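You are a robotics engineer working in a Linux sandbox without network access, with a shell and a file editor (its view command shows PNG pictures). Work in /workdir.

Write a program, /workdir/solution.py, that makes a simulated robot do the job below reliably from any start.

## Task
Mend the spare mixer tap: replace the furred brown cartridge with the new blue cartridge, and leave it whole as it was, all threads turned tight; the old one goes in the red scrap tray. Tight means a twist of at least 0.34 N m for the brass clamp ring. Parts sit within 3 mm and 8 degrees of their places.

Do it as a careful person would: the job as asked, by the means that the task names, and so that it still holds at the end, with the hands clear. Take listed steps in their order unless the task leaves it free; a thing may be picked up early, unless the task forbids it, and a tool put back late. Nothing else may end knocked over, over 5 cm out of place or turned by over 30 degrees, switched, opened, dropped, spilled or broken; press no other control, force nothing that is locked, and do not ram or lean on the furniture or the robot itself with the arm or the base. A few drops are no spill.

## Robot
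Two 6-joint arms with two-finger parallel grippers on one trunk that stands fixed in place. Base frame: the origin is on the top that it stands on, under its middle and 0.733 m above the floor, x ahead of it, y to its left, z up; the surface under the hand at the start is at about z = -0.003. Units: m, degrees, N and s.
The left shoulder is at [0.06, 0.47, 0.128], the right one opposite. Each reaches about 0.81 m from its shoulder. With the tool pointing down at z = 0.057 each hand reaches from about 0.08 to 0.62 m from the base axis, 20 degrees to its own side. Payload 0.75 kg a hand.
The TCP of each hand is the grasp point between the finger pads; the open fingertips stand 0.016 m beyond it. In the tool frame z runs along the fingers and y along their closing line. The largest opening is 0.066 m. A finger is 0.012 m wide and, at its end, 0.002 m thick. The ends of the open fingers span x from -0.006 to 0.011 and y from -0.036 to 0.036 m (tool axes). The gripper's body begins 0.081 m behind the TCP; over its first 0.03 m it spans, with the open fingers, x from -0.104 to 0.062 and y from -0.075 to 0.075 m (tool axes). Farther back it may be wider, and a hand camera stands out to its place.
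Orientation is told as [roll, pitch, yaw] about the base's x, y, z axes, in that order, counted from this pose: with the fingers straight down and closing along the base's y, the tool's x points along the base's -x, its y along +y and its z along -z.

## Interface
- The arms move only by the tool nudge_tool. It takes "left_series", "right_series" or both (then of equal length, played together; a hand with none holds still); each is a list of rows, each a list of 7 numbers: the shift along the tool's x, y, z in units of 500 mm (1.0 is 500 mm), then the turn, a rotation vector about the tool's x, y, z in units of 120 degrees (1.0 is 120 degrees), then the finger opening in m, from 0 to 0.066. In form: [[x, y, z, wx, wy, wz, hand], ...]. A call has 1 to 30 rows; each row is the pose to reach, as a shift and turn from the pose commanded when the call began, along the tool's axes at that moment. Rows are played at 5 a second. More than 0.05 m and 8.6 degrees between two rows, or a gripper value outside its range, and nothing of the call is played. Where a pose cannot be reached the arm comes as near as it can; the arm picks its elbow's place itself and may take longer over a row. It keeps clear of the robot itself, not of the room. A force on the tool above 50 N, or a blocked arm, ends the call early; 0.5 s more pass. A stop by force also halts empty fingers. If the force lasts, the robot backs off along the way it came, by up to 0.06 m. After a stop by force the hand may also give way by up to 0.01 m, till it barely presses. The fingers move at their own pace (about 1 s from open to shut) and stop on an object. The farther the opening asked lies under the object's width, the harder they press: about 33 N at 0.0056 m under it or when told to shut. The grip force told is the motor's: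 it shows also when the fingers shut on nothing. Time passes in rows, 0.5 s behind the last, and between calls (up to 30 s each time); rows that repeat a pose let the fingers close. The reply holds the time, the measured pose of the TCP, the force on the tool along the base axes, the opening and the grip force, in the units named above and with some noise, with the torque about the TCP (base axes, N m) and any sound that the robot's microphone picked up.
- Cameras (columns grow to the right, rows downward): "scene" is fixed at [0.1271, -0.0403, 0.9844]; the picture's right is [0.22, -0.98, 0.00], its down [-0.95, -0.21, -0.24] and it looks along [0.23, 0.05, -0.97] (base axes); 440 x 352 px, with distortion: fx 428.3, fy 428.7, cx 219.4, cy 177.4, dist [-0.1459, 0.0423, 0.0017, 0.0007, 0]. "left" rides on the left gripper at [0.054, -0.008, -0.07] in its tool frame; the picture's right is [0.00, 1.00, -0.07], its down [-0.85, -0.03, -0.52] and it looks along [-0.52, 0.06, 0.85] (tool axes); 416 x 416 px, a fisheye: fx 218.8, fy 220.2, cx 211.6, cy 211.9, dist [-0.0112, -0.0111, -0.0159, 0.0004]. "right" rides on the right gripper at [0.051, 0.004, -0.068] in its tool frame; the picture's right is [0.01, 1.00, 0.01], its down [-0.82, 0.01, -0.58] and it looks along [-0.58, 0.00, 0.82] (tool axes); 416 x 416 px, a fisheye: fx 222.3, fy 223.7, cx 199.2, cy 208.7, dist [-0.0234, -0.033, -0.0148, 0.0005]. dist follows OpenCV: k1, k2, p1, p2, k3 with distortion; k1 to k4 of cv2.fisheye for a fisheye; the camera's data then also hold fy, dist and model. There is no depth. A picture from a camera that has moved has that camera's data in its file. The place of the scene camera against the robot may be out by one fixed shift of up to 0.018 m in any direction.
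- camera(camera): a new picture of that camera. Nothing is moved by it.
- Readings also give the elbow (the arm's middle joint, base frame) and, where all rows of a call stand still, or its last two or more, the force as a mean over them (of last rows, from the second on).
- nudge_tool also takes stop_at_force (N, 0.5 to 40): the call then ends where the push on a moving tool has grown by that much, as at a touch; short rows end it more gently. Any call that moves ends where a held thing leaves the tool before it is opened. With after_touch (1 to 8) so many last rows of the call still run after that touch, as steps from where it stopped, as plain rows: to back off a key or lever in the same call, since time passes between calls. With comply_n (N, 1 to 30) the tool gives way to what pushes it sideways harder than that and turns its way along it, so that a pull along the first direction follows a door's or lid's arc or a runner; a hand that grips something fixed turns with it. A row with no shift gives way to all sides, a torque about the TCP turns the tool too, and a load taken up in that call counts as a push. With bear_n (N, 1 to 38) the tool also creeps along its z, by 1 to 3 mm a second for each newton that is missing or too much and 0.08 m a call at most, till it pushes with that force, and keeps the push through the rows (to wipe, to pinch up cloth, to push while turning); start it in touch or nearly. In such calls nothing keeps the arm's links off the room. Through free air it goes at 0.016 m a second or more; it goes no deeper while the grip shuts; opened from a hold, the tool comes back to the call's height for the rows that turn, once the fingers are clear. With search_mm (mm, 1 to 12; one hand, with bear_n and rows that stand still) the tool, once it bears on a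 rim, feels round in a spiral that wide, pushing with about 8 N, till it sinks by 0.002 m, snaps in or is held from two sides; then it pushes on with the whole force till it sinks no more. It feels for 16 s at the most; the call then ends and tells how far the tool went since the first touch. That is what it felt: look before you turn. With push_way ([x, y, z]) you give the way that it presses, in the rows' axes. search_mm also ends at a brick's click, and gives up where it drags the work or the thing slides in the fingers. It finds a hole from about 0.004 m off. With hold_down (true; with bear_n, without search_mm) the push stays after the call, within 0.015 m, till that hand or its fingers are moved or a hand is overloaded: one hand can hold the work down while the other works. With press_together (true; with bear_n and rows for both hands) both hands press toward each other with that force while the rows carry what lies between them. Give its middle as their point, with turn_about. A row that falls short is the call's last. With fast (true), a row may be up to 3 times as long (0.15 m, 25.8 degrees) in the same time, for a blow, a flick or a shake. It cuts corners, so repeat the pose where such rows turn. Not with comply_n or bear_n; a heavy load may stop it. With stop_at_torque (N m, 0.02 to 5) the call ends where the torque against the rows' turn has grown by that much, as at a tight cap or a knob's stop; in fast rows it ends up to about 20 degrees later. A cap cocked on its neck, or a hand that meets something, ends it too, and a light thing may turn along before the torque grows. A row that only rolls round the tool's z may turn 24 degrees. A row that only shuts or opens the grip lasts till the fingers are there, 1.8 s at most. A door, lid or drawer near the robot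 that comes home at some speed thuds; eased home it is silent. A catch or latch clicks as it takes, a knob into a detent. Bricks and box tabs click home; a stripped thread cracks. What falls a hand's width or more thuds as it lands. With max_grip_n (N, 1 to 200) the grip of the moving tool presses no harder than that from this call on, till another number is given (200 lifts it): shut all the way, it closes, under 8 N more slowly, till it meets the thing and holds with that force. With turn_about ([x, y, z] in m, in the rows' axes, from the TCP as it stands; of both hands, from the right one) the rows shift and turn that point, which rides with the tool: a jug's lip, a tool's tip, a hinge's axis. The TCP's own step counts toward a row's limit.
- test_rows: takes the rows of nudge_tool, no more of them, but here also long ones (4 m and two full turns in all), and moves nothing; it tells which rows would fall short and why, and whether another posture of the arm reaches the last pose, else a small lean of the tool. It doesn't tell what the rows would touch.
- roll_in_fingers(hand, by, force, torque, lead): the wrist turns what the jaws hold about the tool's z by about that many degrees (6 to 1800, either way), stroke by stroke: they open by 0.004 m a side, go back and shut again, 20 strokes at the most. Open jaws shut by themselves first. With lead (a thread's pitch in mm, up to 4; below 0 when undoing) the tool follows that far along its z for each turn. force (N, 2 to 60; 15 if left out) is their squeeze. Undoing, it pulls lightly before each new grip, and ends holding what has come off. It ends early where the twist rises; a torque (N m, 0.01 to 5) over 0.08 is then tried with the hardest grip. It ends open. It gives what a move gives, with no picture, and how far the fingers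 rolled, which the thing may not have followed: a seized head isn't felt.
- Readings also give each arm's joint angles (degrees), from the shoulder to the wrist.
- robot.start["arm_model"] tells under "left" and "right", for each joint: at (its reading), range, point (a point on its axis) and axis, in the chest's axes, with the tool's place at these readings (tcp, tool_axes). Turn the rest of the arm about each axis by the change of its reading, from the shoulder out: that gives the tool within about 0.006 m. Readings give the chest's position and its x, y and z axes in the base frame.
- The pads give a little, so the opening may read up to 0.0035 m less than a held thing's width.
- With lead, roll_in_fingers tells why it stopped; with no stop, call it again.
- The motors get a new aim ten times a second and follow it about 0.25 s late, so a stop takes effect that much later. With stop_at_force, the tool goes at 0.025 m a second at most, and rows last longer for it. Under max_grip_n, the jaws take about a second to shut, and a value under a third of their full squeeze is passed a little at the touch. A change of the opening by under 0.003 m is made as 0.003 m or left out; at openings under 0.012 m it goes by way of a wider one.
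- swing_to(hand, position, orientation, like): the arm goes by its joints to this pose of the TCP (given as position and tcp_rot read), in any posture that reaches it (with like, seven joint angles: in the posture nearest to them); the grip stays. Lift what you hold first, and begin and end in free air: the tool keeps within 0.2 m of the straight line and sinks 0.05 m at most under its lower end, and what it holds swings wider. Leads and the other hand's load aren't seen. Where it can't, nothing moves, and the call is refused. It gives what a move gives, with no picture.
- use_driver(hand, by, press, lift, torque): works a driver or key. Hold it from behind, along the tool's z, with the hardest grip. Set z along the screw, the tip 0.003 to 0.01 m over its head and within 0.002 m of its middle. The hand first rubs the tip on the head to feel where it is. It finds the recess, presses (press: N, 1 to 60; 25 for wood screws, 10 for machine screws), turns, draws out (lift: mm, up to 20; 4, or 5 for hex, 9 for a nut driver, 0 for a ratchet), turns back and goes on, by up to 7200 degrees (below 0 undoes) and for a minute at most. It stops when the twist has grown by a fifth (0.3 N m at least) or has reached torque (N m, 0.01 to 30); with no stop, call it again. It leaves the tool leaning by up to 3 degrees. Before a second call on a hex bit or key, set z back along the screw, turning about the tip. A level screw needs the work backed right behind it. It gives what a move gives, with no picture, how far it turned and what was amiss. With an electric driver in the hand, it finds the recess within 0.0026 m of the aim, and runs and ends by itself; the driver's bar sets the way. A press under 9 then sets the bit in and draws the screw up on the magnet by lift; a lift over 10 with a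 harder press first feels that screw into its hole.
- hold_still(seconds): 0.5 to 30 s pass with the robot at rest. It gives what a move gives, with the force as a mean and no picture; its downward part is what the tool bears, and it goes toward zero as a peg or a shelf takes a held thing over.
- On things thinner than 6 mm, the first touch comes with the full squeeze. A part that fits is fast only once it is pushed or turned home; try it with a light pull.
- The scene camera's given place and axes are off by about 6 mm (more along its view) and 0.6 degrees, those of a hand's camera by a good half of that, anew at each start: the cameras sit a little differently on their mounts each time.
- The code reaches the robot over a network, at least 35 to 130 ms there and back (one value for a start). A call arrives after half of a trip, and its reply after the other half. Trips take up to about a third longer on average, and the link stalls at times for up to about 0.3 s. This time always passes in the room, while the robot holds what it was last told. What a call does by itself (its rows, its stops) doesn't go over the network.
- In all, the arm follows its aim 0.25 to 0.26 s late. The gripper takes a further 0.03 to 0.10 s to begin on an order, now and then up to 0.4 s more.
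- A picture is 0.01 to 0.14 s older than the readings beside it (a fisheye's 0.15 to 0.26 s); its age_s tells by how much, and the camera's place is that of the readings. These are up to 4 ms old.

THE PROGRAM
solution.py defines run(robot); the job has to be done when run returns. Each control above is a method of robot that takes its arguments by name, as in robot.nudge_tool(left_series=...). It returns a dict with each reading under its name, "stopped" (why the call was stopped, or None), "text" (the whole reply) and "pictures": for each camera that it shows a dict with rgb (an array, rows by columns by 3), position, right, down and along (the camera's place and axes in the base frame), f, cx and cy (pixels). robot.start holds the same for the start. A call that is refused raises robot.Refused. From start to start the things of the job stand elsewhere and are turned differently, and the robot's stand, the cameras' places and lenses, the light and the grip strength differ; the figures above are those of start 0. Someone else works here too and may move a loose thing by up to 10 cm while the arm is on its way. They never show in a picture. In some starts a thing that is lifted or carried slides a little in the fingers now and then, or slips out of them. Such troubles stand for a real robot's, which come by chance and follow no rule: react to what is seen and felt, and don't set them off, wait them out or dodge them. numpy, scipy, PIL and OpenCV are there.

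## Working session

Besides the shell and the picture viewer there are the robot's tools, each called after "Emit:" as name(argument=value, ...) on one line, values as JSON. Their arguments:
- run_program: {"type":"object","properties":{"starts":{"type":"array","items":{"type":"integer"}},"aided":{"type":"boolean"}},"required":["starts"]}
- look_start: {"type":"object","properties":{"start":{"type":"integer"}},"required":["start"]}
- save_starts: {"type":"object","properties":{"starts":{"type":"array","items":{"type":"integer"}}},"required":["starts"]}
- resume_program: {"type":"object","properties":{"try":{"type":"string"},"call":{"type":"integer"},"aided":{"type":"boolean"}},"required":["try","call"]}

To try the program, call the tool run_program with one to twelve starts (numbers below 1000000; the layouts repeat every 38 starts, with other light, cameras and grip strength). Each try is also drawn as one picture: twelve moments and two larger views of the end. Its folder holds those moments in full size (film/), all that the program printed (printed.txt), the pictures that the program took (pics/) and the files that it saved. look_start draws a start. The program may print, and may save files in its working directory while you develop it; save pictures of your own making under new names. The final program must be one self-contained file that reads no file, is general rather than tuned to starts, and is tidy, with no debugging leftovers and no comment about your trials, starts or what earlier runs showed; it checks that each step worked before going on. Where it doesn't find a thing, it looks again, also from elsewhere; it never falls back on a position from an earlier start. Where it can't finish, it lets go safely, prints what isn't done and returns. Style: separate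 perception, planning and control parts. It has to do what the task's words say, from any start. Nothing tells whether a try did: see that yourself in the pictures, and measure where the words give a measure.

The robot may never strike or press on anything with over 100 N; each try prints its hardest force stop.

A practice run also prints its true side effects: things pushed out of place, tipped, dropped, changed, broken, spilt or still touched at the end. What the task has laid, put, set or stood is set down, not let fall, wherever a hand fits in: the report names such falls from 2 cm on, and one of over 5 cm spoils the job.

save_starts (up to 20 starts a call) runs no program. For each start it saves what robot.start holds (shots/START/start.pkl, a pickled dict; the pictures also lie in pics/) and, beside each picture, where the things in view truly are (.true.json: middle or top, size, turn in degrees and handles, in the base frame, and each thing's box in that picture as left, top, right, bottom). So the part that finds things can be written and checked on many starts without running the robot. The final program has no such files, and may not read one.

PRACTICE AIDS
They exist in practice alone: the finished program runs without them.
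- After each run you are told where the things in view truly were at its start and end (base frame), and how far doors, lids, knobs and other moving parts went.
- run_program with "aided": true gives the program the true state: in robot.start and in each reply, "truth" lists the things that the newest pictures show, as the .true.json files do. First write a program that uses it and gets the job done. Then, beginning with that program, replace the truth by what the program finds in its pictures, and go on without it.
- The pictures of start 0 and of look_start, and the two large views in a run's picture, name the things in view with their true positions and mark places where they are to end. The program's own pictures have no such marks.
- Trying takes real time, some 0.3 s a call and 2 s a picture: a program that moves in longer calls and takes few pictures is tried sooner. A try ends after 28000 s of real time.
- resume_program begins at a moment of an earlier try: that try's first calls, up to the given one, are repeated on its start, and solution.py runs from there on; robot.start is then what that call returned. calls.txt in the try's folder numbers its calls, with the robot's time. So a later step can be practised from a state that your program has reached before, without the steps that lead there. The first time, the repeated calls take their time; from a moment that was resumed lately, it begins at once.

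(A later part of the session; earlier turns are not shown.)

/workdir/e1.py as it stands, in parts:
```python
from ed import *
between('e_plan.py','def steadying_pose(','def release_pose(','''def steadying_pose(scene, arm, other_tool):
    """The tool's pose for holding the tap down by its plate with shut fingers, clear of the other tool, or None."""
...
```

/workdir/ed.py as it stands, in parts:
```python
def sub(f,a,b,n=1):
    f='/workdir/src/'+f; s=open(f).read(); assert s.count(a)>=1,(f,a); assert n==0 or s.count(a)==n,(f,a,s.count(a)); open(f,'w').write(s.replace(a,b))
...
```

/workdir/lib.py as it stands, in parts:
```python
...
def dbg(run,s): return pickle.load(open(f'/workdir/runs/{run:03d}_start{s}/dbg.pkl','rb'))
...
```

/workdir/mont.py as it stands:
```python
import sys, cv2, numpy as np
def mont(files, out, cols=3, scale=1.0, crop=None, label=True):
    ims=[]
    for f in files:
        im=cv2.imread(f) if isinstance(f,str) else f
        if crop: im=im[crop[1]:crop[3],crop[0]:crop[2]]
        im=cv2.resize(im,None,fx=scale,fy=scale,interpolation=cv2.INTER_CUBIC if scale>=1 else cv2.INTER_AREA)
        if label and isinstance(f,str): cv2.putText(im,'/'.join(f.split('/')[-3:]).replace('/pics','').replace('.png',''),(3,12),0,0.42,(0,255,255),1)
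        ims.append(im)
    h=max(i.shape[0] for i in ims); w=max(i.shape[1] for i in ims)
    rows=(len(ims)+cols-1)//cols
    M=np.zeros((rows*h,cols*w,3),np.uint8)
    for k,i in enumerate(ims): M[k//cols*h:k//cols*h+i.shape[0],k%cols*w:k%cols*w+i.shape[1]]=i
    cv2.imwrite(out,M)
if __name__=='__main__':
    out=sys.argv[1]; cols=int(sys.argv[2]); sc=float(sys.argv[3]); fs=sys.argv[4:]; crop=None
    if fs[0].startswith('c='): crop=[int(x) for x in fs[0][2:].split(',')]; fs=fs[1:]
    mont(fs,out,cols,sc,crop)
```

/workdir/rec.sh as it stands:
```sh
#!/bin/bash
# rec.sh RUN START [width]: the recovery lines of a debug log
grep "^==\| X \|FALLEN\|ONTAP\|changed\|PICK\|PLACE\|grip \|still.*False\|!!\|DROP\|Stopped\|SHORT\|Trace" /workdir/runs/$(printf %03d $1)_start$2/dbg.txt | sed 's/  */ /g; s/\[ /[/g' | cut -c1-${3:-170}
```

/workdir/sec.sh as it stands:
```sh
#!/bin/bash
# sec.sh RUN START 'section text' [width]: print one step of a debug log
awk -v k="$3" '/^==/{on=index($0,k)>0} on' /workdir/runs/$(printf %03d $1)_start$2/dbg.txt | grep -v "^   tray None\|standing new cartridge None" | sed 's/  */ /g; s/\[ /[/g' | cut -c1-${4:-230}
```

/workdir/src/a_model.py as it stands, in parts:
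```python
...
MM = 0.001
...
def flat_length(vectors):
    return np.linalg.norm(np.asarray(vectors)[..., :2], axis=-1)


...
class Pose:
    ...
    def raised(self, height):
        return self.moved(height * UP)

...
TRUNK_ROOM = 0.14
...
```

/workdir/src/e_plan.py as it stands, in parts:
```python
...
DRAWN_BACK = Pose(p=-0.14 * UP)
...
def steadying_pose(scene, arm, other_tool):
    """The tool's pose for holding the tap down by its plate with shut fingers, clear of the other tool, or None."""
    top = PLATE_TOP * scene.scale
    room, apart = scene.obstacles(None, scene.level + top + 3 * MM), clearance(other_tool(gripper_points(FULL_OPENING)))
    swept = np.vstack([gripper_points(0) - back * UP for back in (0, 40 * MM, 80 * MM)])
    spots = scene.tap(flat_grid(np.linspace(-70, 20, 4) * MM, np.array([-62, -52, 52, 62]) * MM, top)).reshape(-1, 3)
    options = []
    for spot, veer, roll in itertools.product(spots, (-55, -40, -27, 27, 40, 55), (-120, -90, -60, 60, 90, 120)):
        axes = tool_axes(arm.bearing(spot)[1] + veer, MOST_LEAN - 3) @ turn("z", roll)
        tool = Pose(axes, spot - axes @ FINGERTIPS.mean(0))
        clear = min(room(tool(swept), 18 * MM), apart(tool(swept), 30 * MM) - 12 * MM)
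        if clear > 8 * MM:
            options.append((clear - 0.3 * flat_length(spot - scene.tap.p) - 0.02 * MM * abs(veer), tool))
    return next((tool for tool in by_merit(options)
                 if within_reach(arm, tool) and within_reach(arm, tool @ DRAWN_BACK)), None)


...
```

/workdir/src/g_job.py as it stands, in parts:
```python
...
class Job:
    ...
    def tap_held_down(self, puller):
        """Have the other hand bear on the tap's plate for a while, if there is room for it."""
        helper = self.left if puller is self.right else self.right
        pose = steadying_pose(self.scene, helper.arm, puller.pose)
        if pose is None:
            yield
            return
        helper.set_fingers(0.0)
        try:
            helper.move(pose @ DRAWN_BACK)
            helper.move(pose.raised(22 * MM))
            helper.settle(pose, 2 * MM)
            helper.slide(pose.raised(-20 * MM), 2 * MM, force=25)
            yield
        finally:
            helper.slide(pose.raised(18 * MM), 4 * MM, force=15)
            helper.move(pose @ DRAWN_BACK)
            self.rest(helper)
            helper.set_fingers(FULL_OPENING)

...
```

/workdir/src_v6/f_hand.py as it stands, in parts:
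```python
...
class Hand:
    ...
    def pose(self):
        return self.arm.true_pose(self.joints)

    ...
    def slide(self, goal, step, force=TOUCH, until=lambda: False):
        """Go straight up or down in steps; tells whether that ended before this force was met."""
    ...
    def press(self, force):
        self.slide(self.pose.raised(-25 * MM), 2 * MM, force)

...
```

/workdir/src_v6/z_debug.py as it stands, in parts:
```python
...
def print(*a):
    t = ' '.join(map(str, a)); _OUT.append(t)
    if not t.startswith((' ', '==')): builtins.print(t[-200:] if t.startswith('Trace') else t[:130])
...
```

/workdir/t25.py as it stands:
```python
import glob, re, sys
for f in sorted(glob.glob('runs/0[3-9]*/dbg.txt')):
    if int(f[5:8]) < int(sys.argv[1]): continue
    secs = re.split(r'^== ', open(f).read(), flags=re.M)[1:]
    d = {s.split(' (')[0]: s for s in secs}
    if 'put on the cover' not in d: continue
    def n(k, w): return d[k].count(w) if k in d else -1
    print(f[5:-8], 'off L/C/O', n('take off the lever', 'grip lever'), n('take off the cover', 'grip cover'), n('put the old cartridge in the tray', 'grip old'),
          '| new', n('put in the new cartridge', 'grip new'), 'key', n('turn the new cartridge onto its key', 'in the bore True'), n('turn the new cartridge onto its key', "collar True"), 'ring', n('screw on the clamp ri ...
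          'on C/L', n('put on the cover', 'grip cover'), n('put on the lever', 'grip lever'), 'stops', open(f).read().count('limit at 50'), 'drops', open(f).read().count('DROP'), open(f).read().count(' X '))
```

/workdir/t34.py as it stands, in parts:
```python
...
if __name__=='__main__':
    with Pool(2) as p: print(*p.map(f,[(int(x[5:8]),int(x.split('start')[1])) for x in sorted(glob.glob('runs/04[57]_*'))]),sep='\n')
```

```bash
cd /workdir; for s in 50 68 53 63 56 67; do echo "-- $s"; grep "to -1[01] xs\|to -9 xs\|SHORT" runs/050_start$s/dbg.txt | grep "SHORT\|/[12]\.[0-9] F" | sed 's/  */ /g; s/\[ /[/g; s/: .* \([^ ]* F\)/ \1/' | cut -c1-170; done; ./rec.sh 50 53 130 | head -40; ./rec.sh 50 56 130 | grep -v "grip clamp"
```

```text
-- 50
 slide c583 False n17 r0.35 to -9 xs[-0.1 0.2] dev1.3 el0.5 15.3/2.5 F[3.9, -4.4, 29.4]
-- 68
 slide c271 False n28 r0.58 to -10 xs[-0. 0.1] dev1.4 el0.0 14.7/2.9 F[6.4, -1.0, 27.4]
 slide c599 False n34 r0.58 to -10 xs[-0. 0.1] dev1.9 el0.0 14.8/2.9 F[8.9, -5.9, 27.5]
-- 53
 slide c142 False n31 r0.59 to -11 xs[0. 0.] dev1.7 el0.7 14.9/2.9 F[-4.6, -1.0, 28.4]
 slide c531 False n30 r0.58 to -11 xs[0. 0.1] dev1.4 el-0.1 13.1/2.9 F[2.3, -7.0, 25.7]
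 slide c841 False n31 r0.58 to -11 xs[0. 0.1] dev1.6 el-0.2 13.1/2.9 F[0.7, -10.8, 27.4]
-- 63
-- 56
 slide c198 False n90 r0.54 to -10 xs[0. 0.] dev2.3 el0.2 16.7/1.8 F[4.2, -1.1, 21.0]
 slide c336 False n26 r0.48 to -10 xs[-0. 0.2] dev1.3 el-0.3 13.8/2.6 F[0.2, -4.1, 25.8]
 MOVE SHORT c622 [122.2 -45.3 118.4] [-9. -24.8 -9. ] [0.7 -2.9 -7.3] q [98.4 25.5 83.4 -45.6 72.1 -21. ] lead [1.4 3. -2.9 -3.6 -3.5 -3.9] time: 831.9 left_position: [0.
 MOVE SHORT c623 [214.8 -75.1 39.7] [-8.6 -34.6 -5.1] [0.9 -2.7 -7.5] q [87.3 35.2 84. -50.5 57.8 -20.4] lead [1.1 4.2 -6.6 -2.7 -1.9 -5.4] time: 836.5 left_position: [0.
 slide c716 False n90 r0.57 to -10 xs[-0. 0.1] dev3.0 el0.5 11.3/1.4 F[3.5, 0.6, 17.1]
 MOVE SHORT c800 [122.2 -45.3 118.4] [-13.6 4.7 13.6] [1.2 0.1 -0.3] q [98.1 29.8 82.4 -50.4 65.6 -22.8] lead [1.8 -3.7 -1.9 1.6 3.4 -2.1] time: 983.2 left_position: [0.1
 MOVE SHORT c803 [270. 360. 290.] [-11.6 1.3 20.3] [1.3 0.1 -0.2] q [27. -21.2 103.8 -1. 96.1 -6.1] lead [1.6 -2.2 -4. -0.9 5.1 1.3] time: 999.5 left_position: [0.2836, 0
-- 67
 slide c155 False n28 r0.54 to -11 xs[0. 0.1] dev1.6 el0.1 12.8/2.9 F[3.6, 4.5, 24.4]
 slide c282 False n28 r0.53 to -11 xs[0.1 0.1] dev2.3 el-0.2 12.7/2.9 F[-1.9, 2.7, 26.1]
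 slide c606 False n25 r0.47 to -11 xs[-0.3 0.1] dev1.4 el0.1 12.3/2.5 F[0.3, -3.5, 28.3]
== look over the work (call 0, t 0, cpu 0)
== take off the lever (call 77, t 216.2, cpu 13)
 grip lever True w40.6 ratio 0.976 TRUE [0.1 0.3 120.6] y-0 t0
 !! call 151 t=305.9 pop 
 !! call 161 t=313.6 stopped (right hand): the held thing left the tool; the commanded pose is now the measured one
DROP lever at [0.7 0.1 158.7] y-0.1 t4.3 
 changed [-169.9 -52.6 12.1] y
 FALLEN #32 lever [-169. -55. 12.1] y-13.9 t0.0 -> [-185.2 -58.6 24.1] y-8.3 t90.9 0.37 TRUE centre [-159.9 -82.3 16.2] y195 t90
 ONTAP #34 lever -> None 0.14 TRUE centre [-159.9 -82.3 16.2] y195 t90
 PICK right lever spin -90 slant 72 [56.7 19.9 104.3 -0.3 73.1 23.6]
 PICK right lever spin -90 slant 72 [55.4 19.7 105.4 2.3 71.4 18.9]
 PICK right lever spin 75 slant 72 [60.7 24.4 100.6 -6. 78.1 -151.5]
 grip lever True w41.5 ratio 0.998 TRUE centre [-159.9 -82.3 17.2] y221 t93
 PLACE [-130.8 -143.4 8.8] y33.6 t25.0 [65.9 23.3 113. -44.4 74.5 -35. ] 3.0s
 still lever False [-137.6 -148.4 -0.5] y32.0 t0.3 TRUE [-137.7 -147.6 -0.5] y62 t0 0.18 0.19
 changed [-139.8 -154.6 12.1] y
 FALLEN #57 lever [-139.5 -155.6 12.1] y-14.0 t0.0 -> [-137.1 -149.4 -0. ] y61.1 t2.0 0.38 TRUE [-137.7 -147.6 -0.5] y62 t0
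 ONTAP #59 lever -> None 0.11 TRUE [-137.7 -147.6 -0.5] y62 t0
 PICK right lever spin -0 slant 0 [42.9 7.2 124.1 -4.7 49.2 -34.5]
 still lever False [-137.1 -149.7 -0. ] y61.1 t2.0 TRUE [-137.7 -147.6 -0.5] y62 t0 0.30 0.29
 PICK right lever spin -0 slant 0 [43.8 6.3 125.1 -6.6 47.6 -35.6]
 grip lever True w40.6 ratio 0.976 TRUE [-137.7 -147.6 0.5] y62 t0
 PLACE [-105.4 -134.4 0. ] y-14.1 t0.0 [42.6 11.6 117. -6.1 50.4 41.8] 2.5s
== take off the cover (call 453, t 859.2, cpu 72)
 grip cover True w52.5 ratio 0.982 TRUE [0.1 0.2 78.2] y-0 t0
 !! call 539 t=953.3 pop 
 PLACE [-143.2 -209.4 0. ] y-14.1 t0.0 [33.6 2.1 130.4 -6.6 47.5 32.5] 2.1s
== undo the clamp ring (call 599, t 1029.4, cpu 78)
 grip clamp ring True w44.9 ratio 0.965 TRUE [0.1 0.2 84.3] y102 t0
 grip clamp ring True w45.5 ratio 0.977 TRUE [-0.1 -0.8 85.3] y5 t0
 grip clamp ring True w45.2 ratio 0.971 TRUE [-0.1 -0.8 86.3] y-119 t0
 grip clamp ring True w44.9 ratio 0.965 TRUE [-0.1 -0.8 87.3] y118 t0
 grip clamp ring True w44.4 ratio 0.954 TRUE [-0.1 -0.8 88.3] y-5 t0
== lay the clamp ring aside (call 744, t 1178.1, cpu 80)
 PLACE [-152.8 57. 0. ] y-167.6 t0.0 [68.5 25.5 94.3 -5.4 59.8 66.9] 1.6s
== put the old cartridge in the tray (call 772, t 1210.4, cpu 82)
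 grip old cartridge True w28.4 ratio 0.956 TRUE [-0.1 -0.8 70.7] y-0 t0
 grip old cartridge True w28.4 ratio 0.956 TRUE [0.1 0.2 76.7] y-0 t0
== look over the work (call 0, t 0, cpu 0)
== take off the lever (call 76, t 210.1, cpu 14)
 grip lever True w41.1 ratio 0.976 TRUE [-0.2 0.4 119.7] y0 t0
 !! call 207 t=338.7 pop 
 PLACE [-50.6 -136.8 0. ] y27.7 t0.0 [68.4 12.8 116.5 2.8 52.1 69.6] 1.1s
== take off the cover (call 257, t 399.5, cpu 19)
 grip cover True w53.0 ratio 0.979 TRUE [0.6 -0.6 77.8] y0 t0
 !! call 345 t=501.7 pop 
 PLACE [-21. -221.7 0. ] y28.2 t0.0 [65.3 -1.9 136.9 1.6 44.4 66.9] 2.0s
== undo the clamp ring (call 406, t 585.0, cpu 25)
== lay the clamp ring aside (call 549, t 735.5, cpu 27)
 PLACE [-151.2 61.9 0. ] y119.1 t0.0 [76.5 51.3 47.6 1.3 80.3 139.1] 4.9s
== put the old cartridge in the tray (call 577, t 774.5, cpu 33)
 MOVE SHORT c622 [122.2 -45.3 118.4] [-9. -24.8 -9. ] [0.7 -2.9 -7.3] q [98.4 25.5 83.4 -45.6 72.1 -21. ] lead [1.4 3. -2.9 -3.6 -
 MOVE SHORT c623 [214.8 -75.1 39.7] [-8.6 -34.6 -5.1] [0.9 -2.7 -7.5] q [87.3 35.2 84. -50.5 57.8 -20.4] lead [1.1 4.2 -6.6 -2.7 -
 grip old cartridge True w28.6 ratio 0.951 TRUE [0.6 -0.6 70.3] y0 t0
 grip old cartridge True w28.9 ratio 0.961 TRUE [0.1 0.3 75.3] y0 t0
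 grip old cartridge True w28.9 ratio 0.961 TRUE [0.1 0.3 81.3] y0 t1
 MOVE SHORT c800 [122.2 -45.3 118.4] [-13.6 4.7 13.6] [1.2 0.1 -0.3] q [98.1 29.8 82.4 -50.4 65.6 -22.8] lead [1.8 -3.7 -1.9 1.6 3
 MOVE SHORT c803 [270. 360. 290.] [-11.6 1.3 20.3] [1.3 0.1 -0.2] q [27. -21.2 103.8 -1. 96.1 -6.1] lead [1.6 -2.2 -4. -0.9 5.1 1.
```

```bash
cd /workdir; grep -h "slide.*/[2-3]\.[0-9] F" runs/050_start{50,63,68}/dbg.txt | sed 's/  */ /g; s/\[ /[/g; s/: .* \([^ ]* F\)/ \1/' | cut -c1-170; python - <<'E'
from lib import *
D=dbg(50,56)
for c in D['calls']:
    if c['n'] in (618,619,620,621,622,623,624,625,626,630,640,700,716,798,799,800,801,802,803,108,110,120,130,150,190,198): print(c['n'],c['side'][0],(c['tip']/MM).round(),np.degrees(c['q']).round(),np.degrees(c['c']-c['q']).round(1),c['F'])
E
sed -n '620,626p;800,802p' runs/050_start56/calls.txt | cut -c1-250
```

```text
 slide c146 False n33 r0.62 to -9 xs[0. 0.1] dev2.0 el0.3 12.9/3.2 F[13.0, 9.9, 27.6]
 slide c283 False n34 r0.60 to -9 xs[-0.1 0.1] dev1.5 el0.4 15.4/3.0 F[8.8, 2.4, 31.3]
 slide c583 False n17 r0.35 to -9 xs[-0.1 0.2] dev1.3 el0.5 15.3/2.5 F[3.9, -4.4, 29.4]
 slide c145 False n30 r0.52 to -12 xs[0. 0.1] dev1.7 el-0.4 9.5/2.7 F[-1.9, 8.5, 25.7]
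 slide c285 False n30 r0.52 to -12 xs[0.2 0.1] dev1.8 el-0.8 10.1/2.8 F[-3.4, 5.5, 29.0]
 slide c572 False n22 r0.39 to -12 xs[-0.1 0.1] dev1.4 el0.1 12.8/2.4 F[-1.7, -7.5, 27.2]
 slide c140 False n33 r0.60 to -10 xs[0. 0.] dev2.0 el-0.3 12.6/3.1 F[11.4, -10.2, 26.2]
 slide c271 False n28 r0.58 to -10 xs[-0. 0.1] dev1.4 el0.0 14.7/2.9 F[6.4, -1.0, 27.4]
 slide c599 False n34 r0.58 to -10 xs[-0. 0.1] dev1.9 el0.0 14.8/2.9 F[8.9, -5.9, 27.5]
108 l [336.  -1.  30.] [46. 35. 86. 51. 54. 17.] [ 0.3 -0.5 -0.5  0.4 -0.5  0.3] [-11.2, 12.6, 3.2]
110 l [336.  -3.  30.] [46. 36. 86. 51. 54. 18.] [ 0.2 -0.3 -0.3  0.2 -0.4  0.1] [-4.0, 4.9, 4.6]
120 l [336.  -3.  15.] [46. 37. 86. 52. 54. 16.] [-0.   0.1 -0.2 -0.6 -0.3  0.4] [0.4, 0.0, 9.7]
130 l [336.  -3.  15.] [46. 37. 86. 52. 54. 16.] [ 0.2  1.3  0.5 -1.5  0.4  0.4] [4.5, -6.3, 16.2]
150 l [336.  -3.  15.] [46. 37. 86. 52. 54. 17.] [ 0.6  2.3  1.1 -1.7 -0.4 -0.1] [6.9, -2.4, 26.2]
190 l [335.  -4.  15.] [46. 37. 86. 53. 53. 16.] [ 0.6  1.9  0.9 -1.9 -0.5  0.1] [4.8, -0.9, 24.0]
198 l [335.  -4.  15.] [46. 37. 86. 53. 53. 16.] [ 0.6  1.8  0.9 -1.9 -0.2  0.3] [4.2, -1.1, 21.0]
618 l [264. 363. 276.] [ 29. -23. 100.  -2. 101.  -4.] [-0.1 -0.5 -0.4  0.   0.1 -0. ] [4.2, -0.2, 4.1]
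619 l [264. 363. 276.] [ 29. -23. 100.  -2. 101.  -4.] [-0.  -0.5 -0.4 -0.1  0.1 -0.1] [2.0, -2.3, 1.8]
620 l [209. 195. 203.] [ 76.  -5. 101. -21.  90.   4.] [ 0.3 -0.  -0.7 -0.4 -0.4 -0.2] [-4.0, 12.3, -4.5]
621 l [154.  17. 131.] [ 97.  21.  87. -42.  76. -15.] [ 0.1 -0.2 -0.9 -0.3 -0.3 -0.4] [0.9, 12.7, -0.3]
622 l [144. -19. 117.] [ 98.  26.  83. -46.  72. -21.] [ 1.4  3.  -2.9 -3.6 -3.5 -3.9] [2.0, 16.3, 0.0]
623 l [236. -39.  34.] [ 87.  35.  84. -51.  58. -20.] [ 1.1  4.2 -6.6 -2.7 -1.9 -5.4] [-1.3, 17.6, 2.9]
624 l [226. -76.  49.] [ 89.  35.  84. -58.  51. -22.] [ 0.1 -1.5 -0.3 -0.6 -0.5 -0.4] [-0.3, 0.0, -0.8]
625 l [225. -78.  48.] [ 89.  35.  84. -59.  51. -19.] [-0.1 -1.4 -0.5 -0.1 -0.   0.3] [-1.0, -1.2, -1.5]
626 l [228. -76.  47.] [ 89.  35.  84. -58.  51. -18.] [-0.1 -1.5 -0.3 -0.4  0.1  0.3] [0.3, -0.1, -2.2]
630 l [230. -74.  41.] [ 89.  36.  84. -58.  51. -16.] [ 0.1 -0.1 -0.3 -0.5 -0.   0.2] [-1.7, 2.8, 4.6]
640 l [228. -74.  19.] [ 89.  38.  84. -59.  50. -15.] [-0.1 -0.3 -0.3 -0.4 -0.   0.6] [0.5, 8.1, 3.7]
700 l [231. -76.  10.] [ 89.  40.  84. -62.  49. -13.] [-0.1  1.8  0.8  2.  -0.6 -0.1] [-0.3, -0.1, 21.1]
716 l [230. -76.  10.] [ 89.  40.  84. -62.  49. -13.] [ 0.6  1.4  0.5  1.9 -0.4 -0.2] [3.5, 0.6, 17.1]
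798 l [229. -76.  24.] [ 89.  38.  84. -60.  49. -14.] [-0.1 -2.8 -0.4 -0.2  0.3  0.1] [0.2, -5.5, -8.1]
799 l [228. -76.  26.] [ 89.  38.  84. -60.  50. -15.] [-0.1 -2.8 -0.4 -0.2  0.4  0.2] [0.7, -5.6, -8.8]
800 l [149. -50.  95.] [ 98.  30.  82. -50.  66. -23.] [ 1.8 -3.7 -1.9  1.6  3.4 -2.1] [0.7, 0.9, -7.9]
801 l [212. 130. 153.] [ 82.   6.  99. -29.  80.   1.] [ 1.5 -2.8 -2.1  0.8  4.8 -0.4] [2.2, -15.8, 0.3]
802 l [260. 303. 227.] [ 46. -18. 106.  -8.  91.   1.] [ 1.9 -2.3 -3.8 -0.7  5.5  1. ] [1.2, -2.3, -8.1]
803 l [277. 361. 254.] [ 27. -21. 104.  -1.  96.  -6.] [ 1.6 -2.2 -4.  -0.9  5.1  1.3] [0.6, -1.7, -8.5]
620 823.3 s nudge_tool
621 829.9 s nudge_tool
622 831.9 s nudge_tool
623 836.5 s nudge_tool
624 837.5 s swing_to
625 838.3 s swing_to
626 839.1 s swing_to
800 983.2 s nudge_tool
801 990.1 s nudge_tool
802 996.7 s nudge_tool
```

```bash
cd /workdir; python - <<'E'
from ed import *
sub('g_job.py','''            helper.slide(pose.raised(-20 * MM), 2 * MM, force=25)
''','''            helper.slide(pose.raised(-20 * MM), 3 * MM)
            helper.press(24)
''')
sub('e_plan.py','''        if clear > 8 * MM:
            options.append((clear - 0.3''','''        if clear > 8 * MM and flat_length((tool @ DRAWN_BACK).p) > TRUNK_ROOM + 60 * MM:
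            options.append((clear - 0.3''')
E
sed -i "s/runs\/04\[57\]_\*')/runs\/04[57]_*')+glob.glob('runs\/050_*')/" t34.py; OMP_NUM_THREADS=1 python t34.py 2>&1 | sed 's/  */ /g; s/\. / /g; s/low[0-9]* //g; s/j\[[^]]*\]//g' | grep "NONE\|^56"; ./sec.sh 47 132 'turn the new' 150 | grep "inspect\|grip\|roll"; ./sec.sh 47 132 'put in the new' 150 | grep "slot\|inspect\|still\|new"; ./sec.sh 47 134 'put in the new' 150 | grep "slot\|inspect\|still\|new"
```

```text
56: (-10,62) g30  (-40,62) g31  (20,62) g25  0.9s
 inspect new cartridge True dz3.5 y-151.9 0.59 TRUE [0.6 -0.6 73.3] y-60 t0
 grip cartridge in the bore True w28.9 ratio 0.961 TRUE [0.6 -0.6 73.3] y-60 t0
 roll -28 True yaw 62.4 T0.17 z115.5 lead[0. -1.5 -0.3 -0.1 -0.2 0.8]
 inspect new cartridge True dz3.9 y-177.8 0.58 TRUE [0.6 -0.6 74.3] y-87 t0
 grip cartridge's collar True w19.4 ratio 0.930 TRUE [0.6 -0.6 74.3] y-87 t0
 inspect new cartridge True dz3.9 y-176.1 0.57 TRUE [0.6 -0.6 73.3] y-87 t0
 grip cartridge in the bore True w28.9 ratio 0.961 TRUE [0.6 -0.6 73.3] y-87 t0
 roll -4 True yaw 62.3 T0.16 z115.3 lead[-0. -1.5 -0.4 0.1 -0. 0.8]
 inspect new cartridge True dz3.8 y179.7 0.60 TRUE [0.6 -0.6 73.3] y-90 t0
 grip cartridge's collar True w19.7 ratio 0.945 TRUE [0.6 -0.6 73.3] y-90 t0
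 inspect new cartridge True dz4.3 y179.5 0.57 TRUE [0.6 -0.6 73.3] y-90 t0
 grip cartridge in the bore True w28.9 ratio 0.961 TRUE [0.6 -0.6 73.3] y-90 t0
 roll 5 True yaw 61.4 T0.12 z115.2 lead[-0.1 -1.4 -0.4 -0.1 0.1 -0.5]
 inspect new cartridge True dz3.5 y-176.9 0.58 TRUE [0.6 -0.6 73.3] y-86 t0
 grip cartridge's collar True w19.7 ratio 0.945 TRUE [0.6 -0.6 73.3] y-86 t0
 inspect new cartridge True dz4.1 y-176.6 0.58 TRUE [0.6 -0.6 73.3] y-86 t0
 grip cartridge in the bore True w28.9 ratio 0.961 TRUE [0.6 -0.6 73.3] y-86 t0
 roll -7 True yaw 62.6 T0.17 z115.6 lead[-0. -1.4 -0.4 -0. 0.1 1. ]
 inspect new cartridge True dz3.8 y177.3 0.58 TRUE [0.6 -0.6 73.3] y-93 t0
 grip cartridge's collar True w19.7 ratio 0.945 TRUE [0.6 -0.6 73.3] y-93 t0
 inspect new cartridge True dz3.9 y177.6 0.57 TRUE [-0.3 -1. 73.3] y-93 t0
 grip cartridge in the bore True w28.9 ratio 0.961 TRUE [-0.3 -1. 73.3] y-93 t0
 roll -88 True yaw 62.5 T0.14 z115.9 lead[-0.2 -1.4 -0.4 -0. -0.1 0.7]
 inspect new cartridge True dz4.0 y88.9 0.55 TRUE [1. 0.8 73.3] y-180 t1
 grip cartridge's collar True w19.7 ratio 0.945 TRUE [1. 0.8 73.3] y-180 t1
 inspect new cartridge True dz0.6 y90.2 0.58 TRUE [0.1 0.3 70.3] y-180 t0
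== put in the new cartridge (call 533, t 683.7, cpu 30)
 still new cartridge True [-88.1 177.9 0.8] y25.7 t0.1 TRUE [-86.5 178. 0.5] y-18 t0 0.45
 PICK left new cartridge spin -0 slant 0 [53.5 16.3 107. -1.8 56.1 47.7]
 still new cartridge True [-87.3 177.3 0.4] y27.2 t0.1 TRUE [-86.5 178. 0.5] y-18 t0 0.45
 still new cartridge True [-87.3 177.6 0.8] y33.9 t0.2 TRUE [-86.5 178. 0.5] y-18 t0 0.44
 still new cartridge True [-88.4 178.1 0.9] y42.1 t0.6 TRUE [-86.5 178. 0.5] y-18 t0 0.43
 grip new cartridge True w28.9 ratio 0.961 TRUE [-86.5 178. 0.5] y-18 t0
 slot [-88.4 178.1 0.9] y-137.9 t0.6 TRUE [-86.5 178. 0.5] y-18 t0
 inspect new cartridge True dz3.8 y-154.9 0.57 TRUE [0.6 -0.6 73.3] y-60 t0
== put in the new cartridge (call 581, t 752.8, cpu 27)
 still new cartridge True [113.4 126.1 -0. ] y-32.4 t0.3 TRUE [112. 125.1 -0. ] y-127 t0 0.51
 PICK left new cartridge spin 180 slant 0 [39.1 27.2 86.8 0.1 66.6 -163.1]
 still new cartridge True [114. 125.3 0.3] y-36.7 t0.2 TRUE [112. 125.1 -0. ] y-127 t0 0.47
 still new cartridge True [113.7 125.7 -0.1] y-39.7 t0.1 TRUE [112. 125.1 -0. ] y-127 t0 0.52
 still new cartridge True [112.4 124.3 -0.6] y-36.9 t0.4 TRUE [112. 125.1 -0. ] y-127 t0 0.56
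 grip new cartridge True w29.2 ratio 0.960 TRUE [112. 125.1 -0. ] y-127 t0
 slot [112.4 124.3 -0.6] y-36.9 t0.4 TRUE [112. 125.1 -0. ] y-127 t0
 inspect new cartridge True dz6.7 y-173.5 0.59 TRUE [-1.2 -0.1 76.9] y97 t1
```

```bash
cd /workdir; cat src/d_parts.py
```

```text
# ======================================================================================
# Perception: loose and held parts
# ======================================================================================

FAINTLY_SEEN, JUST_SEEN, CLEARLY_SEEN = 0.2, 0.3, 0.42      # shares of a part's outline
TAP_CLUTTER = 0.08      # the share that any outline gains from the tap's own edges
GLOSS = 0.3             # the weight of a wall's highlights against the outline
SEARCH_GRID = flat_grid(np.arange(0.04, 0.62, 2.5 * MM), np.arange(-0.55, 0.55, 2.5 * MM), 12 * MM)


def visible_lines(view, points, ahead, hidden):
    """The visible points of lines that run on towards `ahead`, and their normals as View.edges gives them."""
    pixels = view.project(points)
    doubled = -(unit(view.project(ahead) - pixels) @ [1, 1j]) ** 2
    visible = sample(~hidden, pixels[None])[0] > 0.99
    return points[visible], np.stack([doubled.real, doubled.imag], 1)[visible]


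def outline(view, part, scale, pose):
    """The visible points of a part's outline, and their normals."""
    camera = pose.inverse(view.pose.p)
    pieces, marks = (part.pieces, part.top) if camera[2] > 0 else (part.pieces[::-1], part.underside)
    shapes = [pose(shape * scale) for shape in pieces + marks]
    spacing = np.clip(0.25 / np.linalg.norm(camera), 1.2, 3)
    lines = []
    for k, shape in enumerate(shapes):
        pixels = view.project(shape)
        corners = cv2.convexHull(pixels.astype(np.float32), returnPoints=False)[:, 0]
        corners = np.r_[corners, corners[0]]
        run = np.r_[0, np.cumsum(flat_length(np.diff(pixels[corners], axis=0)))]
        here, ahead = (np.stack([np.interp(np.arange(0, run[-1] - 0.5, spacing) + step, run, values)
                                 for values in shape[corners].T], 1) for step in (0, 0.5))
        lines.append(visible_lines(view, here, ahead, view.hidden | view.cover(shapes[k + 1:len(pieces)], 0)))
    return tuple(map(np.vstack, zip(*lines)))


def streaks(view, part, scale, pose):
    """The same for the side of a part's round wall that faces the camera, where highlights run along its axis."""
    wall = lathe(*[(part.radius / MM, z) for z in (3, 7, 11, 15, 19)]) * scale
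    facing = (unit(wall * [1, 1, 0]) * unit(pose.inverse(view.pose.p) - wall)).sum(1)
    wall = wall[facing >= min(0.7, facing.max())]
    return visible_lines(view, pose(wall), pose(wall + MM * UP), view.hidden)


def agreement(edges, pixels, normals):
    """The share of an outline, given along the last axis, that lies on edges that run its way."""
    return (sample(edges, pixels) * normals).sum((-1, -2)) / max(len(normals), 60) if len(normals) else 0


def evolve(score, spread, size=80, rounds=30):
    """Differential evolution: the change with the highest score, sought about this widely."""
    chance = np.random.default_rng(0)
    crowd = chance.normal(size=(15 * size, len(spread))) * spread * chance.uniform(0.2, 1.3, (15 * size, 1))
    scores = score(crowd)
    crowd, scores = crowd[np.argsort(scores)[-size:]], np.sort(scores)[-size:]
    for _ in range(rounds):
        leaders = crowd[chance.choice(np.argsort(scores)[-size // 5:], size)]
        steps = leaders - crowd + chance.permutation(crowd) - chance.permutation(crowd)
        trials = crowd + chance.uniform(0.1, 0.9, (size, 1)) * steps
        results = score(trials)
        crowd[results > scores] = trials[results > scores]
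        scores = np.maximum(scores, results)
    return crowd[np.argmax(scores)]


def fit_outline(views, part, scale, pose, doubt, frame=None):
    """Move a part's pose to where its outline shows; returns it with the share of outline seen.

    The doubt gives the likely shifts (mm) and turns (degrees) along and about the axes of `frame`.
    """
    frame = frame or pose
    doubt = np.r_[MM * np.array(doubt[:3]), np.radians(doubt[3:])] + 1e-9
    total = np.zeros(6)
    for blur, share in ((1.2, 1), (0.1, 0.3)):
        sights = [(view, cv2.GaussianBlur(view.edges, (0, 0), blur), *outline(view, part, scale, pose))
                  for view in views]

        def seen(changes):
            turns, shares = Rotation.from_rotvec(-changes[:, 3:]).as_matrix(), np.zeros(len(changes))
            for view, edges, points, normals in sights:
                pixels = view.project(frame.inverse(points) @ turns + changes[:, None, :3], frame.inverse @ view.pose)
                shares += agreement(edges, pixels, normals) / len(views)
            return shares

        change = evolve(lambda x: seen(x) - 0.004 * (((total + x) / doubt) ** 2).sum(1), share * doubt)
        total += change
        pose = frame @ Pose().moved(change[:3], change[3:]) @ frame.inverse @ pose
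    return pose, seen(change[None])[0]


def blobs(mask, least):
    labels, count = ndimage.label(mask)
    return [blob for blob in (labels == k for k in range(1, count + 1)) if blob.sum() >= least]


def board_grid(scene, beyond, cell):
    ahead, left, behind, right = scene.board_sides + beyond
    return scene.board(flat_grid(np.arange(-behind, ahead, cell), np.arange(-right, left, cell)))


def best_fit(fits, least=JUST_SEEN):
    """The best of some (pose, share) pairs; the pose is None if too little of it was seen."""
    pose, share = max(fits, key=lambda fit: fit[1], default=(None, 0))
    return pose if share >= least else None, share


def refit(scene, view, part, pose, spread=2.5):
    """A loose part's pose within about this many millimetres of a guess, and the share seen."""
    pose = scene.at_rest(part, pose)
    if pose.tilt > 1:
        doubt = (spread, spread, spread, 3, 3, spread * (part is LEVER))
    else:
        doubt = (spread, spread, 1.5, 0.5, 0.5, spread * {NEW: 5, OLD: 5, LEVER: 2}.get(part, 0))
    return fit_outline([view], part, scene.scale, pose, doubt)


def find_new_cartridge(scene, view):
    """The pose of the blue cartridge if it stands in view, else None."""
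    points = board_grid(scene, 40 * MM, 2 * MM)
    blue = sample(view.blue & ~view.hidden, view.project(points + 16 * MM * UP)) > 0.5
    guesses = [refit(scene, view, NEW, upright(points[blob].mean(0), 0), 5)[0]
               for blob in blobs(ndimage.binary_fill_holes(ndimage.binary_closing(blue)), 50)]
    return best_fit(refit(scene, view, NEW, guess, 1.5) for guess in guesses)[0]


def unexplained_edges(scene, view):
    """A view's edges, with those on the known things played down."""
    lines = list(scene.edges()[0].reshape(-1, 4, 3))
    known = view.cover(scene.tap_pieces() + scene.loose_pieces() + scene.tray_pieces()[1:] + lines, 2)
    return view.edges * np.float32(1 - 0.5 * known)[..., None]


def find_fallen(scene, views, part, place):
    """The pose of a part whose bulk is near a place, lying flat on any side or propped up, and the share seen."""
    views = [copy.copy(view) for view in views]
    for view in views:
        view.edges = unexplained_edges(scene, view)
    fields = [cv2.GaussianBlur(view.edges, (0, 0), 1.5) for view in views]
    span = np.arange(-21, 22, 3) * MM

    def gloss(pose):
        lines = [(view, *streaks(view, part, scene.scale, pose)) for view in views]
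        return GLOSS * np.mean([agreement(view.edges, view.project(points[None]), normals)
                                for view, points, normals in lines if len(points)] or 0)

    def scan(tilt, yaw):
        pose = Pose(turn("xz", [tilt, yaw]))
        shifts = flat_grid(span, span).reshape(-1, 1, 3) + place - scene.bulk(part, pose)
        bodies = scene.body(part, pose)[::3] + shifts
        shifts[:, 0, 2] += (scene.ground(bodies) - bodies[..., 2]).max(1)
        shares = np.zeros(len(shifts))
        for view, edges in zip(views, fields):
            points, normals = outline(view, part, scene.scale, pose.moved(shifts.mean((0, 1))))
            shares += agreement(edges, view.project(points[::2] + shifts - shifts.mean(0)), normals[::2]) / len(views)
        pose = pose.moved(shifts[shares.argmax(), 0])
        return shares.max() + gloss(pose) / 2, pose

    fits, room = [], scene.obstacles(part)
    for flat, rock, odds in ((True, 2, 1), (False, 10, 0.88)):
        tilts = [tilt for tilt in np.arange(0, {LEVER: 360, RING: 181, COVER: 181}.get(part, 136), 22.5)
                 if (tilt % 90 == 0) == flat]
        guesses = [scan(tilt, yaw) for tilt in tilts for yaw in range(0, 360, 12 if tilt % 180 or part is LEVER else 360)]
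        for pose in by_merit(guesses)[:6]:
            for shift in (3, 1.5):
                pose, share = fit_outline(views, part, scene.scale, pose, (shift, shift, shift, rock, rock, 8),
                                          Pose(p=scene.body(part, pose).mean(0)))
            body = scene.body(part, pose)
            if flat or np.ptp(scene.ground(body)) > 0 or room(body, 1) < 8 * MM:
                fits.append((pose, (share + gloss(pose)) * odds * (1 if scene.board_margin(place) > -60 * MM else 0.8)))
    return best_fit(fits, FAINTLY_SEEN)


def find_on_tap(scene, views, part):
    """The pose of a part that has fallen back onto the tap, and the share seen."""
    shape = SUNK if part in (OLD, NEW) else part
    turns = {SUNK: (5, 5, 25), LEVER: (5, 10, 10)}.get(shape, (8, 8, 0))
    fits = []
    for height in np.linspace(part.seat, part.entry, 4):
        pose = fit_outline(views, shape, scene.scale, scene.on_axis(height), (2, 2, 4, *turns))[0]
        fits.append(fit_outline(views, shape, scene.scale, pose, (1.5, 1.5, 2, *np.divide(turns, 2))))
    lowest = scene.on_axis(part.seat - 3 * MM).p[2]
    return best_fit([(pose, share - TAP_CLUTTER) for pose, share in fits if pose.p[2] > lowest], FAINTLY_SEEN)


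def likeliest(scene, fits):
    """From (part, pose, share) fits, the best pose of each part, with no two parts at one place."""
    poses = {}
    for part, pose in by_merit((share, (part, pose)) for part, pose, share in fits if pose):
        if all(np.linalg.norm(scene.bulk(part, pose) - scene.bulk(*other)) > 25 * MM for other in poses.items()):
            poses.setdefault(part, pose)
    return poses


def ground_map(scene, view):
    """A view spread over the search grid: its tints and how unlike the board they are; NaN where it is blocked."""
    points = SEARCH_GRID + scene.level * UP
    known = view.hidden | view.cover(scene.tap_pieces() + scene.loose_pieces(), 3)
    layers = np.dstack([view.tint, view.off_board * ~ndimage.binary_dilation(view.red, iterations=3)])
    layers = sample(layers, view.project(points))
    layers[(sample(~known, view.project(points)) < 0.99) | (flat_length(points - view.pose.p) > 0.25)] = np.nan
    return layers


def novelty(before, after):
    """From two maps taken at one lookout: 1 where a thing has come, 0 where none has, NaN where it is not known."""
    valid = ndimage.binary_erosion(np.isfinite(before + after)[..., 0])
    old = np.nan_to_num(np.dstack([before[..., :3], np.ones(valid.shape)]))
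    steady, spread = valid, [0.08, 0.1, 0.35]
    for limit in (2, 1, 1):
        expected = old @ np.linalg.lstsq(old[steady], after[steady][:, :3], rcond=None)[0]
        steady = valid & (np.linalg.norm((after[..., :3] - expected) / spread, axis=-1) < limit)
    nearest = np.clip(after[..., :3], cv2.erode(expected, None), cv2.dilate(expected, None))
    change = np.minimum(np.linalg.norm((after[..., :3] - nearest) / spread, axis=-1), after[..., 3])
    return np.where(valid, np.clip(change - 0.4, 0, 1), np.nan)


def changed_places(scene, maps, views):
    """Where things have come since the maps were made, by new views from the same lookouts; the plainest first."""
    votes = np.array([novelty(before, ground_map(scene, view)) for before, view in zip(maps, views)])
    merit = cv2.GaussianBlur((np.nansum(votes, 0) / (np.isfinite(votes).sum(0) + 0.5)) ** 2, (0, 0), 7)
    peaks = (merit == ndimage.maximum_filter(merit, 25)) & (merit > max(0.1, merit.max() / 3))
    return [place + scene.level * UP for place in by_merit(zip(merit[peaks], SEARCH_GRID[peaks]))
            if flat_length(place) > TRUNK_ROOM]


def with_slot_known(view, scale, pose):
    """A cartridge's pose, which its square stem leaves open by a quarter turn, settled by its key slot."""
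    camera = pose.inverse(view.pose.p)
    facing = pose @ Pose(turn("z", 90 * np.round(np.arctan2(camera[1], camera[0]) / (np.pi / 2))))

    def colour(angles, heights):
        points = np.vstack([block([14.9], [0], heights) @ turn("z", angle) for angle in angles])
        return sample(view.rgb, view.project(facing(points * scale))[None])[0].mean(0)

    beside, low = (-22, -17, 17, 22), (0.5, 1.5, 2.5, 3.5)
    contrast = colour(beside, (-5, -4)) - colour(beside, (6, 7))
    notch = (colour((-4, 0, 4), low) - colour(beside, low)) @ contrast / (contrast @ contrast + 1)
    return facing @ Pose(turn("z", 90 if notch > 0.15 else 0))


def find_tray(scene, view):
    """The red tray's pose and half sides, or None if it is not wholly in view."""
    cell = 3 * MM
    points = board_grid(scene, 0.1, cell)
    inside = np.all([sample(view.red & ~view.hidden, view.project(points + z * UP)) > 0.5
                     for z in (TRAY_FLOOR, TRAY_RIM)], axis=0)
    for blob in blobs(ndimage.binary_fill_holes(inside), 500):
        middle, size, yaw = cv2.minAreaRect((points[blob][:, :2] / MM).astype(np.float32))
        if 65 < min(size) and 85 < max(size) < 140 and blob.sum() * (cell / MM) ** 2 > 0.85 * np.prod(size):
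            return upright([*MM * np.array(middle), scene.level], yaw), MM * np.tile(size, 2) / 2 + 1.5 * cell
    return None


def measure_held(view, part, scale, tool, believed):
    """A held part's pose in the tool's frame, or None, with the share of its outline seen."""
    pads = tool @ Pose(p=PAD_MIDDLE)
    twist, fits = 3 if part in (OLD, NEW, LEVER) else 0, []
    for doubt in ((2.5, 0.6, 3, 0.7, 4, twist), (4, 1, 5, 4, 12, 2 * twist)):
        pose = fit_outline([view], part, scale, tool @ believed, doubt, pads)[0]
        pose, share = fit_outline([view], part, scale, pose, (1, 0.4, 1, 0.5, 2, twist / 2), pads)
        fits.append((tool.inverse @ pose, share))
        if share > JUST_SEEN:
            break
    return best_fit(fits)
```

```bash
cd /workdir; python t25.py 34 | sed 's/.*key \([0-9]* [0-9]*\) ring.*/\1/' | sort | uniq -c; ./sec.sh 47 130 'put on the lever' 170 | grep -v "^ look\|settle" | head -60
```

```text
      1 044_start111 off L/C/O -1 -1 -1 | new -1 key -1 -1 ring -1 on C/L 1 -1 stops 0 drops 0 0
     27 1 1
      1 1 2
      4 2 1
      1 2 2
      1 3 5
      2 5 5
== put on the lever (call 1078, t 1324.7, cpu 38)
 still lever True [21.1 137.9 -0.8] y3.6 t0.1 TRUE [20.9 138.9 0.5] y3 t0 0.41 0.41
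 PICK left lever spin -0 slant 0 [44.7 30.6 87.4 5.1 62.3 44.2]
 still lever True [21.6 137. -2.9] y2.4 t0.1 TRUE [20.9 138.9 0.5] y3 t0 0.42
 still lever True [21.1 139.8 -1.9] y2.6 t0.3 TRUE [20.9 138.9 0.5] y3 t0 0.47
 slide c1106 False n13 r0.47 to 1 xs[-0.4 0.2] dev1.1 el-0.1: 24.9/-0.2 21.1/-0.1 15.3/-0.1 9.4/-0.1 4.9/-0.1 2.3/0.1 2.3/0.3 2.2/0.4 2.2/0.6 2.0/0.8 F[2.1, -3.6, 18.7]
 still lever True [21.4 140.1 -2.5] y3.4 t0.3 TRUE [20.9 138.9 0.5] y3 t0 0.50
 grip lever True w37.5 ratio 0.964 TRUE [20.9 138.9 0.5] y3 t0
 slide c1136 True n5 r0.56 to 145 xs[-0.4 -0. ] dev1.3 el-0.1: 161.6/-0.2 155.1/-0.6 153.1/-0.2 146.0/-0.5 143.8/-0.6 F[-17.0, 23.3, -8.2]
 slide c1164 False n11 r0.56 to 115 xs[-0.4 0.3] dev2.0 el1.6: 135.0/-0.1 132.9/-0.0 130.9/0.1 130.7/0.2 129.2/0.3 121.7/-0.0 118.3/0.2 118.1/0.2 118.0/0.4 118.0/0.6 F[10
 slide c1174 True n10 r0.56 to 117 xs[-0.4 0.3] dev0.6 el-0.6: 117.9/0.4 117.9/0.4 117.7/0.5 117.7/0.7 117.1/0.9 F[12.2, -12.2, 18.9]
 slide c1181 True n5 r0.56 to 153 xs[-0.3 0.3] dev1.4 el-0.4: 129.9/-3.1 140.2/-3.0 145.9/-3.0 149.9/-3.4 159.6/-2.8 F[21.6, -28.9, 8.0]
 inspect lever True dz-5.1 y1.6 0.50 TRUE [0. 0.5 121.5] y1 t0
 slide c1185 True n2 r0.56 to 154 xs[-0.3 0.3] dev1.0 el-0.0: 158.8/-0.1 149.3/-0.6 F[-18.7, 27.2, -10.1]
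 !! call 1222 t=1466.9 stopped (left hand): the force on the tool passed its limit at 50 N (the readings are from after the stop); the commanded pose is now the measured 
 slide c1222 False n18 r0.56 to 121 xs[-0.3 0.3] dev1.1 el0.8: 146.0/1.4 145.9/1.7 145.7/2.1 145.4/2.2 145.3/2.5 145.2/2.6 144.9/2.8 144.9/3.0 144.7/3.4 145.1/0.0 F[-7.0,
 slide c1227 True n4 r0.56 to 154 xs[-0.3 0.3] dev3.4 el-0.2: 146.3/-3.2 152.1/-3.0 152.7/-3.3 157.6/-2.9 F[8.7, -10.2, -0.6]
 slide c1239 True n4 r0.56 to 152 xs[-0.3 0.3] dev2.2 el0.8: 171.7/0.0 159.7/-0.7 157.2/-0.1 152.1/-0.0 F[0.4, 1.2, 3.9]
 slide c1248 True n7 r0.56 to 118 xs[-0.3 0.2] dev1.6 el0.0: 133.8/-0.3 130.8/0.0 119.3/-0.6 118.5/-0.5 118.0/-0.5 F[-6.1, 9.2, 1.1]
 grip lever True w37.7 ratio 0.969 TRUE [-1. -0.7 117.1] y-1 t7
 slide c1260 True n3 r0.56 to 120 xs[-0.3 0.2] dev0.5 el-0.3: 115.5/-3.1 118.9/-3.0 120.2/-3.2 F[12.6, -18.5, -0.2]
 slide c1267 True n7 r0.56 to 138 xs[-0.5 0.2] dev1.0 el-0.1: 123.8/-3.3 127.3/-3.4 134.2/-3.2 135.9/-3.3 138.2/-3.3 F[0.5, 0.0, -8.5]
 slide c1272 True n5 r0.56 to 166 xs[-0.4 0.2] dev1.2 el-0.5: 140.7/-3.5 150.4/-3.1 156.8/-3.1 164.1/-3.0 166.6/-2.9 F[13.3, -19.0, 1.3]
 slide c1282 True n4 r0.56 to 145 xs[-0.4 0.1] dev1.4 el0.9: 160.1/-0.2 154.4/-0.5 150.2/-0.3 144.8/-0.3 F[6.3, -7.4, 7.7]
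 slide c1307 False n17 r0.56 to 115 xs[-0.4 -0.2] dev2.2 el-1.4: 125.2/-0.8 125.2/-0.5 117.9/-0.4 117.7/-0.1 117.8/-0.2 117.8/-0.6 118.0/-0.5 116.8/-0.7 116.9/-0.3 116.8/
 slide c1330 True n23 r0.56 to 116 xs[-0.4 -0.2] dev4.9 el-5.3: 127.0/-0.7 122.7/-0.5 116.5/-0.2 116.8/0.2 116.3/1.1 F[-6.6, 9.5, 0.6]
 slide c1337 True n5 r0.56 to 152 xs[-0.2 -0.2] dev2.2 el-0.0: 130.4/-3.3 141.9/-2.3 142.7/-3.1 149.5/-2.8 163.7/-2.2 F[-8.2, 12.3, -6.4]
 inspect lever True dz-4.3 y-2.1 0.51 TRUE [-0.1 -0.6 121.5] y-3 t0
 slide c1340 True n1 r0.56 to 155 xs[-0.2 -0.2] dev1.1 el1.5: 154.0/-0.7 F[10.6, -15.0, 5.9]
 slide c1356 True n3 r0.56 to 153 xs[-0.2 -0.3] dev5.7 el3.4: 164.2/-0.8 161.7/-0.7 151.8/-1.1 F[8.8, -13.8, 5.1]
 slide c1358 True n1 r0.56 to 155 xs[-0.2 -0.3] dev1.8 el-1.1: 156.3/-3.1 F[13.5, -20.2, 3.8]
 slide c1369 True n5 r0.56 to 153 xs[-0.2 -0.2] dev2.6 el1.0: 176.4/-0.3 172.0/-0.2 164.4/-0.2 155.1/-0.5 151.2/-0.6 F[7.1, -11.2, 7.7]
 slide c1381 True n8 r0.56 to 118 xs[-0.2 -0.1] dev2.7 el0.2: 137.1/-0.7 135.5/-0.3 131.4/-0.1 124.5/0.1 115.6/-0.4 F[-0.1, 2.0, 3.0]
 grip lever True w37.2 ratio 0.956 TRUE [-0.1 -0.6 121.5] y-3 t0
 slide c1390 True n3 r0.56 to 121 xs[-0.3 -0.1] dev0.6 el-0.2: 116.8/-3.0 119.0/-3.2 120.2/-3.2 F[5.7, -6.7, -4.7]
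 slide c1396 True n6 r0.56 to 138 xs[-0.3 -0.1] dev0.9 el-0.4: 122.4/-3.3 124.4/-3.4 133.0/-3.0 134.7/-3.1 138.8/-3.1 F[12.4, -18.4, 1.1]
 slide c1402 True n6 r0.56 to 166 xs[-0.4 -0.1] dev1.1 el-0.3: 147.4/-3.1 154.6/-3.1 156.3/-3.2 160.3/-3.4 168.5/-3.2 F[11.3, -16.7, -0.1]
 slide c1415 True n5 r0.56 to 145 xs[-0.4 -0.1] dev4.1 el4.0: 174.6/-0.5 169.8/-0.1 151.6/-0.7 145.9/-0.3 139.4/-0.7 F[5.0, -7.8, 5.3]
 slide c1437 False n5 r0.56 to 115 xs[-0.4 -0.1] dev0.8 el1.3: 118.9/-0.6 119.1/-0.4 118.7/-0.1 117.7/-0.0 117.8/0.5 F[-10.9, 18.6, -1.1]
 slide c1452 True n15 r0.56 to 117 xs[-0.4 -0.1] dev0.7 el-0.6: 117.7/0.6 117.6/1.0 117.5/0.9 117.5/1.1 117.4/1.4 F[16.6, -19.0, 26.3]
 slide c1458 True n4 r0.56 to 150 xs[-0.3 -0.1] dev2.0 el-0.8: 126.0/-3.3 136.9/-3.0 144.8/-3.0 152.8/-2.9 F[-4.3, 6.6, -10.0]
 inspect lever True dz-0.7 y-2.0 0.47 TRUE [0. -1.2 121.5] y-2 t0
 slide c1461 True n1 r0.56 to 159 xs[-0.3 -0.1] dev1.3 el-0.7: 160.2/-3.0 F[-5.2, 8.7, -10.4]
 !! call 1494 t=1711.7 snap 
 slide c1494 True n21 r0.56 to 141 xs[-0.3 -0.1] dev1.9 el1.4: 147.9/1.0 147.8/1.4 148.1/2.0 148.0/2.1 147.0/2.5 F[10.6, -18.1, 30.5]
 slide c1497 True n2 r0.56 to 159 xs[-0.3 -0.1] dev1.7 el0.6: 152.1/-3.1 159.1/-2.4 F[14.4, -20.2, 3.4]
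```

```bash
cd /workdir; for s in 128 129 116 121; do echo "-- $s"; (./sec.sh 47 $s 'take off the cover' 300; ./sec.sh 47 $s 'put on the cover' 300) | grep "TRUE" | sed -E 's/^ ([a-z]+).* y(-?[0-9.]+)( t[0-9.]+)?( [0-9.]+)? TRUE \[.*\] y(-?[0-9]+).*/\1 \2:\5/; s/^ grip.*TRUE \[.*\] y(-?[0-9]+).*/grip :\1/' | tr '\n' ','; echo; done
```

```text
-- 128
grip :-0,look 0.3:1,look 86.8:87,look 87.0:87,still 87.0:87,still 89.6:92,still 89.6:92,still 89.6:92,still 89.1:92,still 89.1:92,still 89.1:92,still 88.9:92,still 88.9:92,still 89.2:92,still 89.2:92,still 89.2:92,still 89.2:92,grip :92,look 2.1:5,look 1.6:4,look 0.5:3,look 0.5:5,look 0.4:5,look 0.5:5,look 0.8:5,look 0.8:5,look 0.2:5,look 0.5:6,look 0.3:7,look 0.7:9,look 0.4:9,inspect 0.4:9,
-- 129
grip :-0,look 0.4:-0,look -14.2:-14,look -14.2:-10,still -13.9:-8,still -11.8:-5,still -12.0:-5,still -12.0:-5,still -12.0:-5,grip :-5,look 0.2:10,look 0.9:10,inspect 0.7:10,
-- 116
grip :-0,look -0.4:5,look -1.3:4,look -1.1:4,still -1.0:5,still -1.3:5,still -0.9:5,still -1.0:5,still -1.0:5,grip :5,look -0.2:6,look -0.3:6,inspect -0.5:6,
-- 121
grip :-0,look -0.3:-0,look -11.7:-12,look -11.6:-12,still -11.5:-11,still -11.7:-11,still -11.5:-11,still -11.4:-11,still -11.4:-11,grip :-11,look -0.4:5,look -0.2:5,inspect -0.2:6,
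```

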